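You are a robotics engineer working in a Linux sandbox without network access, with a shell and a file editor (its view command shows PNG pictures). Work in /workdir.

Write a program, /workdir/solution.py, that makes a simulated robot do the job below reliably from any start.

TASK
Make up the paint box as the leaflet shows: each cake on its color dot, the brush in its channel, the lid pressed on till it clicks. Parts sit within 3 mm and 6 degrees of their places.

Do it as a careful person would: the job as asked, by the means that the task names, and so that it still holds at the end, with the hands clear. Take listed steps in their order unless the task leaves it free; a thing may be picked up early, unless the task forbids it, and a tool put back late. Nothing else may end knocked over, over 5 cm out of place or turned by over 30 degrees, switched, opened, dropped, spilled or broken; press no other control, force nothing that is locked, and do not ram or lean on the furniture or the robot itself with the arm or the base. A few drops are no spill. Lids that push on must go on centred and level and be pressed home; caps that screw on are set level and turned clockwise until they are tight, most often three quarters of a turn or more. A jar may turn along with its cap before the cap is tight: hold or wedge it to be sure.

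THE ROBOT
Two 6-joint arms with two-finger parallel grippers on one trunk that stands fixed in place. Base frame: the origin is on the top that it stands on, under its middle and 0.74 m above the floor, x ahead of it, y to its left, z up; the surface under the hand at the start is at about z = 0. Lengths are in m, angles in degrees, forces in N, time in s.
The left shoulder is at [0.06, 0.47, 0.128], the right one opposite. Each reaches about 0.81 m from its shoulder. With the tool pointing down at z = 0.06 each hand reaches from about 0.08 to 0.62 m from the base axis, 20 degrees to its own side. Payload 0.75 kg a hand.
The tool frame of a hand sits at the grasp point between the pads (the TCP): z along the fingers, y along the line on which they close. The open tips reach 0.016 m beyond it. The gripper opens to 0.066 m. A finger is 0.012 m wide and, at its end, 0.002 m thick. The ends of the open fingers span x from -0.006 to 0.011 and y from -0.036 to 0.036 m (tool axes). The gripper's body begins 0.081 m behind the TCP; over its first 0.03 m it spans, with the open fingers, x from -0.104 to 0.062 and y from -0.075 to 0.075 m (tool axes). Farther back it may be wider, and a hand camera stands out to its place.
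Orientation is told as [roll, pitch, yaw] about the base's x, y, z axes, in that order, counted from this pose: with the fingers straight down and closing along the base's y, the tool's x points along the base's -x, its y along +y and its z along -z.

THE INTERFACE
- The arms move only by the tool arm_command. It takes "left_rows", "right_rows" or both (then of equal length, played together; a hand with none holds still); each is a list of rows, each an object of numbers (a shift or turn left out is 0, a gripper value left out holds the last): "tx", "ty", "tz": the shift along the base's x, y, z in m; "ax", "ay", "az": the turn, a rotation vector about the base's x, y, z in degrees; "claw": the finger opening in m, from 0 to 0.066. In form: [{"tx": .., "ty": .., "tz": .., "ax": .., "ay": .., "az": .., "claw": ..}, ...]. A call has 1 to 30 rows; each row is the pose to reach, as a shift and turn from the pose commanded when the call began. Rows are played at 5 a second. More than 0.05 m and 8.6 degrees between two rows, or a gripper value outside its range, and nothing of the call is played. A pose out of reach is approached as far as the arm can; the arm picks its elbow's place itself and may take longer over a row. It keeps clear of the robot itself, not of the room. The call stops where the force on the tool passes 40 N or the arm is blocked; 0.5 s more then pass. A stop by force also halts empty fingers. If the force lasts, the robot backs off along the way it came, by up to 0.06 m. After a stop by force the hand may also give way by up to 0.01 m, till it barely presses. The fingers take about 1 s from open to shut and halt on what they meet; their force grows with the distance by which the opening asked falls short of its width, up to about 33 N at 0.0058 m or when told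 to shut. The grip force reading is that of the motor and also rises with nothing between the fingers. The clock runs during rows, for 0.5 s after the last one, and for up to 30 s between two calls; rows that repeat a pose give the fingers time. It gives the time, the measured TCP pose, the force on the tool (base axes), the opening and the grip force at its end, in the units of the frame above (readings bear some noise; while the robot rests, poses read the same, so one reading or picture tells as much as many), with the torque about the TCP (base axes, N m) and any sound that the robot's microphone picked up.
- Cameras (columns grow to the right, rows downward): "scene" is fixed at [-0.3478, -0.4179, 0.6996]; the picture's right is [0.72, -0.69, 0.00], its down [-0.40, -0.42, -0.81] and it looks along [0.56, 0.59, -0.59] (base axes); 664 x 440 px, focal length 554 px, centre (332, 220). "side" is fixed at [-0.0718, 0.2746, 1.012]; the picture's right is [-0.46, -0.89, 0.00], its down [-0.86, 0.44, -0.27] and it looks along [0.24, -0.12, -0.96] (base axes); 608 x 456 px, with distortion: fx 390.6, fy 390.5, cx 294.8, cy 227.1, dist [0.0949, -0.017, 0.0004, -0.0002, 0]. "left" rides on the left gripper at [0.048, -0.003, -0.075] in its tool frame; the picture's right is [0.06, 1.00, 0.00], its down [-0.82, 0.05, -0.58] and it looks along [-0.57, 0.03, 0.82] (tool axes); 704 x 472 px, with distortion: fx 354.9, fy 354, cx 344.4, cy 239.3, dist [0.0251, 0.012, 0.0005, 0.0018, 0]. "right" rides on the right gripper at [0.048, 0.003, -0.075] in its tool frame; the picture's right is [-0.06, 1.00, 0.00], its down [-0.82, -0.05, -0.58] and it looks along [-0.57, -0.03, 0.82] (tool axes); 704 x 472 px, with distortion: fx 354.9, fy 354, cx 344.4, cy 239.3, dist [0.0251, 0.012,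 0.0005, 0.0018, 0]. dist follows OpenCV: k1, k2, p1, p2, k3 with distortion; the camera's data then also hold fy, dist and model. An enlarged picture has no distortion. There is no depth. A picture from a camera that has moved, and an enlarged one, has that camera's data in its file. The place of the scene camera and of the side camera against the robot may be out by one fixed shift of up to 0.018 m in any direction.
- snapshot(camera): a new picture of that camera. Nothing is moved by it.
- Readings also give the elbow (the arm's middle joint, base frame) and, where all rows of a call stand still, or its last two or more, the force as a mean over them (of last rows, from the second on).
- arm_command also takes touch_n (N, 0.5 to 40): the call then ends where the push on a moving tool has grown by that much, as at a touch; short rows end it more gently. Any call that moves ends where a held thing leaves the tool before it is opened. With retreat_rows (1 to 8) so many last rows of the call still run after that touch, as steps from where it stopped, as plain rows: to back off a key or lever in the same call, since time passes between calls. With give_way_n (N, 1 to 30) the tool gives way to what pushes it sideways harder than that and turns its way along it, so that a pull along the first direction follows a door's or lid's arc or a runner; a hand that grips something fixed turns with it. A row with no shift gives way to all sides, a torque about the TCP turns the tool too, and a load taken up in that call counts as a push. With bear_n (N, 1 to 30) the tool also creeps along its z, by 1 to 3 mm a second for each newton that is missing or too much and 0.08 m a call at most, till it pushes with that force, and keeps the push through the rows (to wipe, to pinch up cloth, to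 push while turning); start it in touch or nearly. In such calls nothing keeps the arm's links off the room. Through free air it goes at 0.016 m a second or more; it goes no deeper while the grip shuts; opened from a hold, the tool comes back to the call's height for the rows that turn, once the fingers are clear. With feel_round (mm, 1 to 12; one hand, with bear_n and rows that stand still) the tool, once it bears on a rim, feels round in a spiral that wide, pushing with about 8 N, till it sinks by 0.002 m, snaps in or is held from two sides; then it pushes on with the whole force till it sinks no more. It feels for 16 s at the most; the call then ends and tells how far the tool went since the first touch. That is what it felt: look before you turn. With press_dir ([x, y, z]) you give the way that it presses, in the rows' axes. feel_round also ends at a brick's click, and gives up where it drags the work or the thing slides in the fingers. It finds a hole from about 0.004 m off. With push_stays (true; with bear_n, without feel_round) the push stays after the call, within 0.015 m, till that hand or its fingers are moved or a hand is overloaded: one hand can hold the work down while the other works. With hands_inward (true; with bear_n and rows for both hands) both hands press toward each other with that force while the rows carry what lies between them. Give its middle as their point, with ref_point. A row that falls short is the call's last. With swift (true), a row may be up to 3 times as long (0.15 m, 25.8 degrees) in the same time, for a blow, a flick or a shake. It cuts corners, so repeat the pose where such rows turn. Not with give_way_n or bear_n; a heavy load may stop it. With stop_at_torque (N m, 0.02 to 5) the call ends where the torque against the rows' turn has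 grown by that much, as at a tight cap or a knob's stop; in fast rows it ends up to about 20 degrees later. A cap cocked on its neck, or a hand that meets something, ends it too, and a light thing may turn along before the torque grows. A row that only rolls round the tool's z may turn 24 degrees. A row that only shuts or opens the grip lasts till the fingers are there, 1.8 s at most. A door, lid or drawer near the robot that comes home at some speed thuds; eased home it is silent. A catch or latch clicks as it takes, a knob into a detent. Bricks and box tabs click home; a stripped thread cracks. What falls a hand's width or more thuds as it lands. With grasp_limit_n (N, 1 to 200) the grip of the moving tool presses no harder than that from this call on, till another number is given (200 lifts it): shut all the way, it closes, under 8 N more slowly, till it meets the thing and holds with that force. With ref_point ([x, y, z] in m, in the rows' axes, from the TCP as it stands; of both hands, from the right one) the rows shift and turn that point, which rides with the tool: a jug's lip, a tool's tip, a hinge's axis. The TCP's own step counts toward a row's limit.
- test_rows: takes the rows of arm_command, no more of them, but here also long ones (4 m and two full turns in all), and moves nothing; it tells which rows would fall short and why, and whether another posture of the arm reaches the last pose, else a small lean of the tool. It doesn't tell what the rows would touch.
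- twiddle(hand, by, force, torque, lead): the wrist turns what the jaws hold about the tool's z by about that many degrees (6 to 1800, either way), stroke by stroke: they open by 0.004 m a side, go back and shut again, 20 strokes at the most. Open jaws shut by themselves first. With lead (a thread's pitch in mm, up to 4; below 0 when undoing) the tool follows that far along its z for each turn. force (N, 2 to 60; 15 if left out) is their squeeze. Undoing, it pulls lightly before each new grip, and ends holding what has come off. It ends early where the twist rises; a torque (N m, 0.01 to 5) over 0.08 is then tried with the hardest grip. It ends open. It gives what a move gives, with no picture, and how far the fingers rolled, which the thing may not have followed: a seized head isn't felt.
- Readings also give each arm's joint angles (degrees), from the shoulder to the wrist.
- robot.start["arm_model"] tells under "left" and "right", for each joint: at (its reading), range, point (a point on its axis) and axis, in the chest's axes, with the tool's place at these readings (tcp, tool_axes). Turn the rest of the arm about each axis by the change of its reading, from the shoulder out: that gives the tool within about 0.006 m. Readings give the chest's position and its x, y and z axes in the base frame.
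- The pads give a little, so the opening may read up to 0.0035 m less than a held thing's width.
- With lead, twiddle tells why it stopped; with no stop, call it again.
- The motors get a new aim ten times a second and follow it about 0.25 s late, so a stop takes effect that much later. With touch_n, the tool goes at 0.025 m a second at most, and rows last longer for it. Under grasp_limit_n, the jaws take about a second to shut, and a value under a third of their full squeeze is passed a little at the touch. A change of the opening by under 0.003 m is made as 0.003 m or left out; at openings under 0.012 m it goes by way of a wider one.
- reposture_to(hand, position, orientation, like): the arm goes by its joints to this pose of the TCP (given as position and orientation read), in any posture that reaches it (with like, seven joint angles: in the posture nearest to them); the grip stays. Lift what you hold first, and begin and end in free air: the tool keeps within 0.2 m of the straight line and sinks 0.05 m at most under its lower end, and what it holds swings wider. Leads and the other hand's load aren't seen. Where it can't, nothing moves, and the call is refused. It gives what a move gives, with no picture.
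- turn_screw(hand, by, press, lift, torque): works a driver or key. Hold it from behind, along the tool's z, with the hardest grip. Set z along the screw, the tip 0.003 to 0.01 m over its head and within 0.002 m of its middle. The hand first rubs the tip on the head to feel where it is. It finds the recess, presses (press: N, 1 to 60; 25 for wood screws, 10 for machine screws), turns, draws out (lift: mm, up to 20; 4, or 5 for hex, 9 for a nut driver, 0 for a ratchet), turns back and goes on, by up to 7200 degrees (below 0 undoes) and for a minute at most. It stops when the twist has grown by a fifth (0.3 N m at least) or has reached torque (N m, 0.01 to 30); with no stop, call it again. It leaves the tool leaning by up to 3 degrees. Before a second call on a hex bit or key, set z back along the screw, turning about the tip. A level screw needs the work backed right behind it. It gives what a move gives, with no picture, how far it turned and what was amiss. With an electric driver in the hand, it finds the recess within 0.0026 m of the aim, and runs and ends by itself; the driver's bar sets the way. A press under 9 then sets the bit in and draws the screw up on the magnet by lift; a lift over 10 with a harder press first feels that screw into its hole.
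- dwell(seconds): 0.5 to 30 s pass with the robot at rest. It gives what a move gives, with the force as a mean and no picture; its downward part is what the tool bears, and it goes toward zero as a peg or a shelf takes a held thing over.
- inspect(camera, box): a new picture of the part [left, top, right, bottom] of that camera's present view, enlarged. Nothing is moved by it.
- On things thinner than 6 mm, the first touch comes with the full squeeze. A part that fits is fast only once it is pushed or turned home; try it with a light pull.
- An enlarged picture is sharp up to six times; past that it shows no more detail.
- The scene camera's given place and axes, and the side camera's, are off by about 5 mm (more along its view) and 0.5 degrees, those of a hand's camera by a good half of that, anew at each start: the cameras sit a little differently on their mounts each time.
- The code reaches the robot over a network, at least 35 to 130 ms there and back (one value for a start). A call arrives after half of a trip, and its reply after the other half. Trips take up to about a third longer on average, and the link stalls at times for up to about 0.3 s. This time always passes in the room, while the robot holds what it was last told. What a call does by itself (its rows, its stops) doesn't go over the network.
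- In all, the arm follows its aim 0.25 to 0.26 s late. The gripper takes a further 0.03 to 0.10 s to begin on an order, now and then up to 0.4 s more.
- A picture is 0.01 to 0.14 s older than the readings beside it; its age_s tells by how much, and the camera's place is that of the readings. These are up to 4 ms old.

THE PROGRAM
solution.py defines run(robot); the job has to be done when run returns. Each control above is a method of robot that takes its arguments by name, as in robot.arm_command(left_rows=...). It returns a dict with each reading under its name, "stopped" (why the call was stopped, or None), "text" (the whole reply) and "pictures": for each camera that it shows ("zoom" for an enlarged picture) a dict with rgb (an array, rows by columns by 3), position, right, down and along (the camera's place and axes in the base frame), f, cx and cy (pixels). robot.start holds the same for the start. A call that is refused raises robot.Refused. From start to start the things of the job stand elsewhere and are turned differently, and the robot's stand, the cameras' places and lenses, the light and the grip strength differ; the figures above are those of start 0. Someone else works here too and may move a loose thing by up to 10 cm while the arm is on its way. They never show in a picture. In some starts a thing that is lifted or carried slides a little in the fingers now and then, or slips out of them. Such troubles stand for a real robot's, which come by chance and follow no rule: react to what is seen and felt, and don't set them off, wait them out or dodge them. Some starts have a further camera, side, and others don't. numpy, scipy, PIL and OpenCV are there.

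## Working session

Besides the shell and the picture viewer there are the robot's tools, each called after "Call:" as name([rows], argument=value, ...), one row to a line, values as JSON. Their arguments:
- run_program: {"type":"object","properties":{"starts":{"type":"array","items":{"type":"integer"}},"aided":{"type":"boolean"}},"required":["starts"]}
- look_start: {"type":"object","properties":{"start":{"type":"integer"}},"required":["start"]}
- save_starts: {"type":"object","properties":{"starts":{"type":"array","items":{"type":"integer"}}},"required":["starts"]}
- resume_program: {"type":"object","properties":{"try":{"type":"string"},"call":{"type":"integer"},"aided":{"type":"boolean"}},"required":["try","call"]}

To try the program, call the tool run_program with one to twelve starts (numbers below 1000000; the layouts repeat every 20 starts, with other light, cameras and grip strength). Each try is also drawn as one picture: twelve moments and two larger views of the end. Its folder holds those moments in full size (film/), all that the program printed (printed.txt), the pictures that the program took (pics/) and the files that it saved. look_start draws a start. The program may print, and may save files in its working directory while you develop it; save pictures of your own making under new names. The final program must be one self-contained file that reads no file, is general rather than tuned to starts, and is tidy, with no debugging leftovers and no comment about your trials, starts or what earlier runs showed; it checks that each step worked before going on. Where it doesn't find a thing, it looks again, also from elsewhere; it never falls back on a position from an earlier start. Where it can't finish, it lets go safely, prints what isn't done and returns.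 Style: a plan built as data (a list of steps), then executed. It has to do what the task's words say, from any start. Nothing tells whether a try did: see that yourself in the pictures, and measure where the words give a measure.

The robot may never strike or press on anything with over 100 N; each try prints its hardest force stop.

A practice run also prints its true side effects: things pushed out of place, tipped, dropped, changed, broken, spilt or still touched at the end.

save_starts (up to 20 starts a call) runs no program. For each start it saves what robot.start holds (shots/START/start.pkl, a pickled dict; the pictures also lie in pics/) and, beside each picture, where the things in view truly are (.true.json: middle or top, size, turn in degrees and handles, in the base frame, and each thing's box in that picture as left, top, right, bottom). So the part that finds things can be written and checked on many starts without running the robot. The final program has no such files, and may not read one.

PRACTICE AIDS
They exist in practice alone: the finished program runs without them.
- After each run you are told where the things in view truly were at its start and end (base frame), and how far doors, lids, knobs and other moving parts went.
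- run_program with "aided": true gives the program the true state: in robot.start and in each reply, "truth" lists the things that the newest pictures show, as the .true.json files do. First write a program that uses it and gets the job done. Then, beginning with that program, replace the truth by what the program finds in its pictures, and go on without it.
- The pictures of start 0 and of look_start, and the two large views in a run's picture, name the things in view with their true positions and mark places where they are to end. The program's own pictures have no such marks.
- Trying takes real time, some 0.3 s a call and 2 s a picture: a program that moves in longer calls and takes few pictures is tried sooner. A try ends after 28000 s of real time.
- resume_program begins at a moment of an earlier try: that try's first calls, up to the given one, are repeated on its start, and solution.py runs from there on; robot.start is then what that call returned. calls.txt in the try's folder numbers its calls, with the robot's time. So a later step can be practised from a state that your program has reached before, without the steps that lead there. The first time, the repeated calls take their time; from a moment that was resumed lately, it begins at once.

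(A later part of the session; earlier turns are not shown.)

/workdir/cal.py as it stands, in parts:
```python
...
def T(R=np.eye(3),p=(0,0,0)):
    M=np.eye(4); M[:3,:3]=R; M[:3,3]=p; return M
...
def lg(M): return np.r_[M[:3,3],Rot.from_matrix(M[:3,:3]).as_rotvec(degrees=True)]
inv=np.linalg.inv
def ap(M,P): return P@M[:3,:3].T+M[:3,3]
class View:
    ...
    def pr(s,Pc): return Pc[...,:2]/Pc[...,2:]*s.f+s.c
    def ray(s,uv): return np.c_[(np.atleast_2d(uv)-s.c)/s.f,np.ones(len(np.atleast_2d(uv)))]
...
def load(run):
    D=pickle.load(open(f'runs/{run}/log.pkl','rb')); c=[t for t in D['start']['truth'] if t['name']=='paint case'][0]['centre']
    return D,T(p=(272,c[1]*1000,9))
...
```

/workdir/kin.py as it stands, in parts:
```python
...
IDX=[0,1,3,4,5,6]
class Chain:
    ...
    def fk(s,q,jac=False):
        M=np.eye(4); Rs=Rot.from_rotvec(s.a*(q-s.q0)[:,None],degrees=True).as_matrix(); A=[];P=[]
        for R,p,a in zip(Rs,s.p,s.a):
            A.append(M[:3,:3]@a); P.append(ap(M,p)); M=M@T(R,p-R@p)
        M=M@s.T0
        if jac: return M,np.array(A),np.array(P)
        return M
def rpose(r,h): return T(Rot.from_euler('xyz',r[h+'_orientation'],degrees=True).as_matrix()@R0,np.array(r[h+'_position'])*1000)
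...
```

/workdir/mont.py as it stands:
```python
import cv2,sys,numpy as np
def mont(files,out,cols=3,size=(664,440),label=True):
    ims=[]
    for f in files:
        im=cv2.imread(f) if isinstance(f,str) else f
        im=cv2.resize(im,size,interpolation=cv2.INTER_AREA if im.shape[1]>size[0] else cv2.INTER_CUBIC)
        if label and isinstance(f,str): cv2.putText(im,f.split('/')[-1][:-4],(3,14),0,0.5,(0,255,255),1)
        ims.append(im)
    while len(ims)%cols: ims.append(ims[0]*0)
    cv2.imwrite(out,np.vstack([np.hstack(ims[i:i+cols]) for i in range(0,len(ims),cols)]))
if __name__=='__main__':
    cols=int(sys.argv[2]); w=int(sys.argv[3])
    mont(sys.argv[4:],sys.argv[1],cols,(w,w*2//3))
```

```bash
cd /workdir; cat >> kin.py <<'E'
def jac(ch,q):
    M,A,P=ch.fk(q,True); return M,np.r_[np.cross(A,M[:3,3]-P).T*np.pi/180,A.T]
def diff(A,B): return np.r_[A[:3,3]-B[:3,3],Rot.from_matrix(A[:3,:3]@B[:3,:3].T).as_rotvec(degrees=True)]
def ik(ch,Tt,q):
    for _ in range(8):
        M,J=jac(ch,q); q=q+np.linalg.solve(J,diff(Tt,M))
    return q
E
cat > t.py <<'E'
from kin import *
D=pickle.load(open('runs/003_start4/log.pkl','rb')); ch=Chain(D['start'],'left'); q0=None
for k,e in enumerate([e for e in D['log'] if e['h']=='left'][:72]):
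    qr=np.array(e['r']['left_joint angles'])[IDX]; q=ik(ch,rpose(e['r'],'left'),qr); u=ik(ch,T(e['cmd'][1],e['cmd'][0]*1000),qr)
    if q0 is None or k==3: q0=q
    if k<4 or k%2: print(k,(u-q0)[[0,1,2,4]],(q-q0)[[0,1,2,4]],(u-q)[[0,1,2,4]])
for run in('004_start4','004_start1'):
  D=pickle.load(open(f'runs/{run}/log.pkl','rb'))
  for h in('left','right'):
    ch=Chain(D['start'],h); S=[];dq=[];pq=None;G=[]
    for e in D['log']:
        if e['h']!=h or e['kind']!='move': continue
        qr=np.array(e['r'][h+'_joint angles'])[IDX]; q=ik(ch,rpose(e['r'],h),qr); u=ik(ch,T(e['cmd'][1],e['cmd'][0]*1000),qr)
        if pq is not None: S.append(u-q); dq.append(q-pq)
        pq=q
    S=np.array(S);dq=np.array(dq)
    print(run,h,' '.join('j%d +%.2f(%.2f) %.2f(%.2f)|'%(j+1,S[dq[:,j]>.5,j].mean(),S[dq[:,j]>.5,j].std(),S[dq[:,j]<-.5,j].mean(),S[dq[:,j]<-.5,j].std()) for j in range(6)))
E
python3 t.py | sed 's/  */ /g'
```

```text
0 [ 0.18 0.62 0.03 -0.72] [0. 0. 0. 0.] [ 0.18 0.62 0.03 -0.72]
1 [ 0.18 0.62 0.03 -0.72] [ 0.08 0.23 -0.02 -0.07] [ 0.1 0.39 0.06 -0.65]
2 [ 0.18 3.48 3.86 -7.41] [ 0.14 3.06 3.43 -6.04] [ 0.04 0.42 0.43 -1.36]
3 [ 0.09 0.36 0.36 -1.23] [0. 0. 0. 0.] [ 0.09 0.36 0.36 -1.23]
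5 [-0.14 0.53 0.09 -1.13] [-0.1 0.17 0.09 -0.04] [-0.04 0.36 -0. -1.09]
7 [-0.37 0.7 -0.19 -1.03] [-0.31 0.43 0.04 -0.02] [-0.06 0.27 -0.23 -1. ]
9 [-0.6 0.88 -0.47 -0.92] [-0.52 0.42 0.05 -0.11] [-0.08 0.46 -0.52 -0.81]
11 [-0.82 1.06 -0.75 -0.82] [-0.66 0.6 -0.18 0.03] [-0.16 0.46 -0.57 -0.85]
13 [-0.6 0.88 -0.47 -0.92] [-0.69 0.73 -0.31 0.03] [ 0.09 0.15 -0.16 -0.95]
15 [-0.37 0.7 -0.19 -1.03] [-0.67 0.75 -0.34 0.04] [ 0.3 -0.05 0.15 -1.07]
17 [-0.14 0.53 0.09 -1.13] [-0.43 0.77 -0.31 0.04] [ 0.29 -0.24 0.4 -1.17]
19 [ 0.09 0.36 0.36 -1.23] [-0.26 0.8 0.03 -0.02] [ 0.35 -0.44 0.33 -1.21]
21 [ 0.32 0.19 0.63 -1.33] [ 0.02 0.78 0.29 -0.13] [ 0.29 -0.6 0.34 -1.2 ]
23 [ 0.55 0.02 0.9 -1.43] [ 0.05 0.75 0.58 -0.25] [ 0.5 -0.73 0.32 -1.18]
25 [ 0.32 0.19 0.63 -1.33] [ 0.09 0.78 0.56 -0.17] [ 0.23 -0.59 0.07 -1.16]
27 [ 0.09 0.36 0.36 -1.23] [ 0.07 0.73 0.64 -0.29] [ 0.02 -0.37 -0.28 -0.94]
29 [-0.05 0.07 0.82 -1.4 ] [ 0.06 0.71 0.67 -0.3 ] [-0.11 -0.65 0.16 -1.11]
31 [-0.19 -0.23 1.28 -1.57] [-0.07 0.75 0.93 -0.29] [-0.12 -0.97 0.35 -1.28]
33 [-0.32 -0.52 1.74 -1.74] [-0.16 0.63 1.33 -0.44] [-0.17 -1.15 0.41 -1.3 ]
35 [-0.46 -0.8 2.2 -1.9 ] [-0.35 0.59 1.89 -0.59] [-0.12 -1.39 0.31 -1.31]
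37 [-0.32 -0.52 1.74 -1.74] [-0.33 0.54 1.94 -0.64] [ 0. -1.06 -0.2 -1.09]
39 [-0.19 -0.23 1.28 -1.57] [-0.34 0.51 1.9 -0.66] [ 0.15 -0.73 -0.62 -0.91]
41 [-0.05 0.07 0.82 -1.4 ] [-0.37 0.49 1.38 -0.57] [ 0.32 -0.42 -0.56 -0.83]
43 [ 0.09 0.36 0.36 -1.23] [-0.34 0.5 0.92 -0.47] [ 0.43 -0.14 -0.56 -0.76]
45 [ 0.22 0.65 -0.1 -1.06] [-0.04 0.53 0.54 -0.27] [ 0.27 0.12 -0.65 -0.79]
47 [ 0.36 0.95 -0.57 -0.88] [ 0.05 0.55 0.04 -0.15] [ 0.31 0.4 -0.62 -0.74]
49 [ 0.22 0.65 -0.1 -1.06] [ 0.07 0.58 -0.04 -0.09] [ 0.15 0.08 -0.06 -0.97]
51 [ 0.09 0.36 0.36 -1.23] [ 0.07 0.57 0.01 -0.13] [ 0.01 -0.21 0.35 -1.1 ]
53 [ 0.09 0.2 0.19 -0.9 ] [ 0.03 0.56 0.09 -0.15] [ 0.05 -0.37 0.11 -0.75]
55 [ 0.09 0.04 0.02 -0.57] [0.02 0.57 0.04 0.2 ] [ 0.07 -0.53 -0.02 -0.77]
57 [ 0.09 -0.12 -0.15 -0.24] [0.01 0.56 0.04 0.35] [ 0.08 -0.68 -0.19 -0.59]
59 [ 0.09 -0.28 -0.32 0.09] [0.08 0.51 0.05 0.91] [ 0.01 -0.79 -0.38 -0.82]
61 [ 0.09 -0.12 -0.15 -0.24] [0.03 0.48 0.01 0.89] [ 0.05 -0.61 -0.16 -1.13]
63 [ 0.09 0.04 0.02 -0.57] [0.05 0.48 0.01 0.54] [ 0.04 -0.45 0.01 -1.11]
65 [ 0.09 0.2 0.19 -0.9 ] [ 0.01 0.53 -0.05 0.46] [ 0.08 -0.34 0.24 -1.36]
67 [ 0.09 0.36 0.36 -1.23] [0. 0.52 0.19 0. ] [ 0.08 -0.17 0.17 -1.24]
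69 [ 0.09 0.52 0.52 -1.56] [ 0.04 0.52 0.25 -0.33] [ 0.05 -0. 0.27 -1.23]
71 [ 0.09 0.69 0.69 -1.89] [ 0. 0.52 0.52 -0.69] [ 0.08 0.16 0.16 -1.2 ]
004_start4 left j1 +0.23(0.16) -0.08(0.15)| j2 +0.54(0.15) -1.03(0.48)| j3 +0.22(0.25) -0.70(0.26)| j4 +-0.02(0.17) -0.35(0.23)| j5 +-0.55(0.32) -1.00(0.24)| j6 +0.32(0.24) 0.01(0.25)|
004_start4 right j1 +0.18(0.18) -0.05(0.20)| j2 +0.62(0.40) -1.47(0.47)| j3 +1.10(0.47) 0.13(0.75)| j4 +-0.24(0.24) -0.54(0.21)| j5 +-1.51(0.45) -1.54(0.50)| j6 +0.30(0.38) 0.04(0.29)|
004_start1 left j1 +0.26(0.22) 0.04(0.24)| j2 +0.34(0.48) -1.44(0.60)| j3 +0.50(0.50) -0.51(0.81)| j4 +-0.38(0.41) -0.71(0.40)| j5 +-0.60(0.69) -1.07(0.40)| j6 +0.55(0.46) 0.25(0.40)|
004_start1 right j1 +0.14(0.16) -0.04(0.13)| j2 +0.43(0.33) -1.50(0.47)| j3 +0.86(0.43) -0.20(0.51)| j4 +-0.12(0.26) -0.38(0.39)| j5 +-1.01(0.39) -1.22(0.49)| j6 +0.45(0.31) 0.10(0.32)|
```

```bash
cd /workdir; cat > t.py <<'E'
from kin import *
from mont import mont
for run in('004_start4','004_start1'):
  D,case=load(run)
  for h in('left','right'):
    rows=[]
    for e in D['log']:
        if e['kind']=='pic' and e['tag']=='claw' and e['h']==h:
            v=View(e['pic']); w=e['r'][h+'_gripper_width']*1000
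            if w<15: continue
            M=inv(rpose(e['r'],h))@v.T
            m=cv2.resize(v.im.max(2),None,fx=4,fy=4,interpolation=cv2.INTER_CUBIC)<95
            m=cv2.morphologyEx(m.astype(np.uint8),cv2.MORPH_OPEN,np.ones((3,3)))
            cs=[c[:,0] for c in cv2.findContours(m,cv2.RETR_EXTERNAL,cv2.CHAIN_APPROX_NONE)[0] if cv2.contourArea(c)>2e5]
            pts=np.vstack([cv2.approxPolyDP(c,2.5,True)[:,0] for c in cs]); pts=(pts+.5)/4-.5
            # meet rays with the inner pad planes
            out=[]
            for s in(-1,1):
                d=v.ray(pts)@M[:3,:3].T; t=(s*w/2-M[1,3])/d[:,1]; P=M[:3,3]+d*t[:,None]
                for tip in ([6,s*w/2,16],[-6,s*w/2,16]):
                    u=v.pr(ap(inv(M),np.array(tip))); k=np.argmin(np.linalg.norm(pts-u,axis=1)); out.append(pts[k])
            K=np.array(out); r=v.ray(K)@M[:3,:3].T
            def tri(a,b):
                x=np.linalg.lstsq(np.c_[a,-b],[0,-w,0],rcond=None)[0]; return M[:3,3]+(a*x[0]+b*x[1])/2
            print(run,h,w,tri(r[0],r[2]),tri(r[1],r[3]),K.ravel().round())
    print(lg(M),pickle.load(open('kin.pkl','rb'))[run,h][6:12])
D,case=load('004_start1'); P=[e for e in D['log'] if e['kind']=='pic' and e['tag']=='claw']
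f=lambda i,b:(255*(cv2.resize(P[i]['pic']['rgb'][b[1]:b[3],b[0]:b[2],::-1],None,fx=3,fy=3,interpolation=cv2.INTER_CUBIC)/255)**.5).astype(np.uint8)
mont([f(3,(150,90,510,330)),f(10,(150,90,510,330))],'v/a.png',2,(990,660))
E
python3 t.py | sed 's/  */ /g'
```

```text
004_start4 left 65.9 [ 8.04 1.9 15.11] [-1.87 1. 11.34] [156. 124. 153. 197. 538. 147. 525. 195.]
004_start4 left 50.0 [ 9.73 1.08 12.54] [-1.69 1.12 11.25] [194. 123. 199. 200. 494. 142. 482. 193.]
004_start4 left 40.0 [ 8.18 1.85 15.31] [-1.73 1.31 11.41] [233. 127. 230. 201. 465. 141. 455. 190.]
004_start4 left 29.9 [10.21 1.06 11.01] [-0.83 1.83 13.96] [254. 127. 262. 178. 436. 140. 428. 191.]
004_start4 left 20.2 [11.21 0.57 8.56] [-1.3 1.76 15.41] [281. 129. 290. 180. 407. 138. 401. 186.]
[ 47.25 -2.84 -75.28 -28.14 -26.47 83.78] [-1.54 0.38 0.22 -0.05 -0.08 -0.06]
004_start4 right 65.9 [ 3.68 1.36 19.3 ] [-0.9 2.76 13.05] [158. 158. 163. 183. 521. 146. 534. 199.]
004_start4 right 50.0 [ 7.03 1.65 19.17] [-0.58 2.71 9.58] [200. 150. 204. 184. 479. 117. 491. 211.]
004_start4 right 40.0 [ 2.07 1.24 19.14] [-0.25 1.36 18.76] [229. 159. 232. 179. 448. 163. 448. 168.]
004_start4 right 29.9 [ 8.32 1.08 11.07] [ 0.08 1.13 18.18] [251. 128. 258. 178. 421. 168. 421. 168.]
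004_start4 right 20.2 [-0.21 1.36 20.05] [-0.61 1.32 19.37] [285. 171. 285. 178. 393. 169. 393. 169.]
[ 47.5 3.57 -74.04 -27. -28.49 90.3 ] [-0.94 2.22 -0.96 0.34 -0.19 -0.06]
004_start1 left 66.0 [ 7.95 -0.9 14.45] [-1.93 -0.94 14.42] [140. 131. 148. 182. 524. 153. 510. 203.]
004_start1 left 50.0 [ 7.91 -1. 14.49] [-2.01 -0.99 14.35] [187. 133. 192. 184. 478. 150. 467. 201.]
004_start1 left 40.0 [ 8.1 -1.02 14.27] [-2.02 -0.95 14.34] [216. 134. 220. 186. 450. 148. 440. 200.]
004_start1 left 30.0 [ 8.36 -1.13 13.63] [-1.92 -1.07 13.67] [245. 136. 248. 189. 421. 147. 413. 199.]
004_start1 left 20.0 [10.69 -0.58 8.37] [-7.52 0.12 22.95] [275. 138. 286. 195. 400. 145. 385. 197.]
[ 48.12 -2.99 -75.33 -28.06 -26.51 83.54] [ 1.64 -1.7 2.19 0.29 -0.24 -0.16]
004_start1 right 66.0 [ 6.24 -0.37 15. ] [-5.53 -1.35 17.29] [149. 162. 163. 209. 532. 139. 514. 197.]
004_start1 right 50.0 [ 5.92 -0.58 15.33] [-5.31 -1.64 18.04] [194. 160. 204. 210. 484. 143. 470. 192.]
004_start1 right 40.0 [ 6.35 -0.9 14.75] [-5.04 -1.73 18.03] [221. 158. 230. 205. 454. 144. 443. 194.]
004_start1 right 30.0 [ 8.42 -0.35 9.99] [-4.78 -1.9 17.23] [248. 156. 256. 207. 433. 148. 416. 195.]
004_start1 right 20.0 [ 8.3 -0.49 10.79] [-4.78 -1.43 17.61] [276. 155. 283. 203. 398. 147. 389. 197.]
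[ 47.71 1.97 -73.74 -26.81 -28.62 90.14] [ 0.74 -2.5 -2.71 -0.01 -0.31 -0.11]
```

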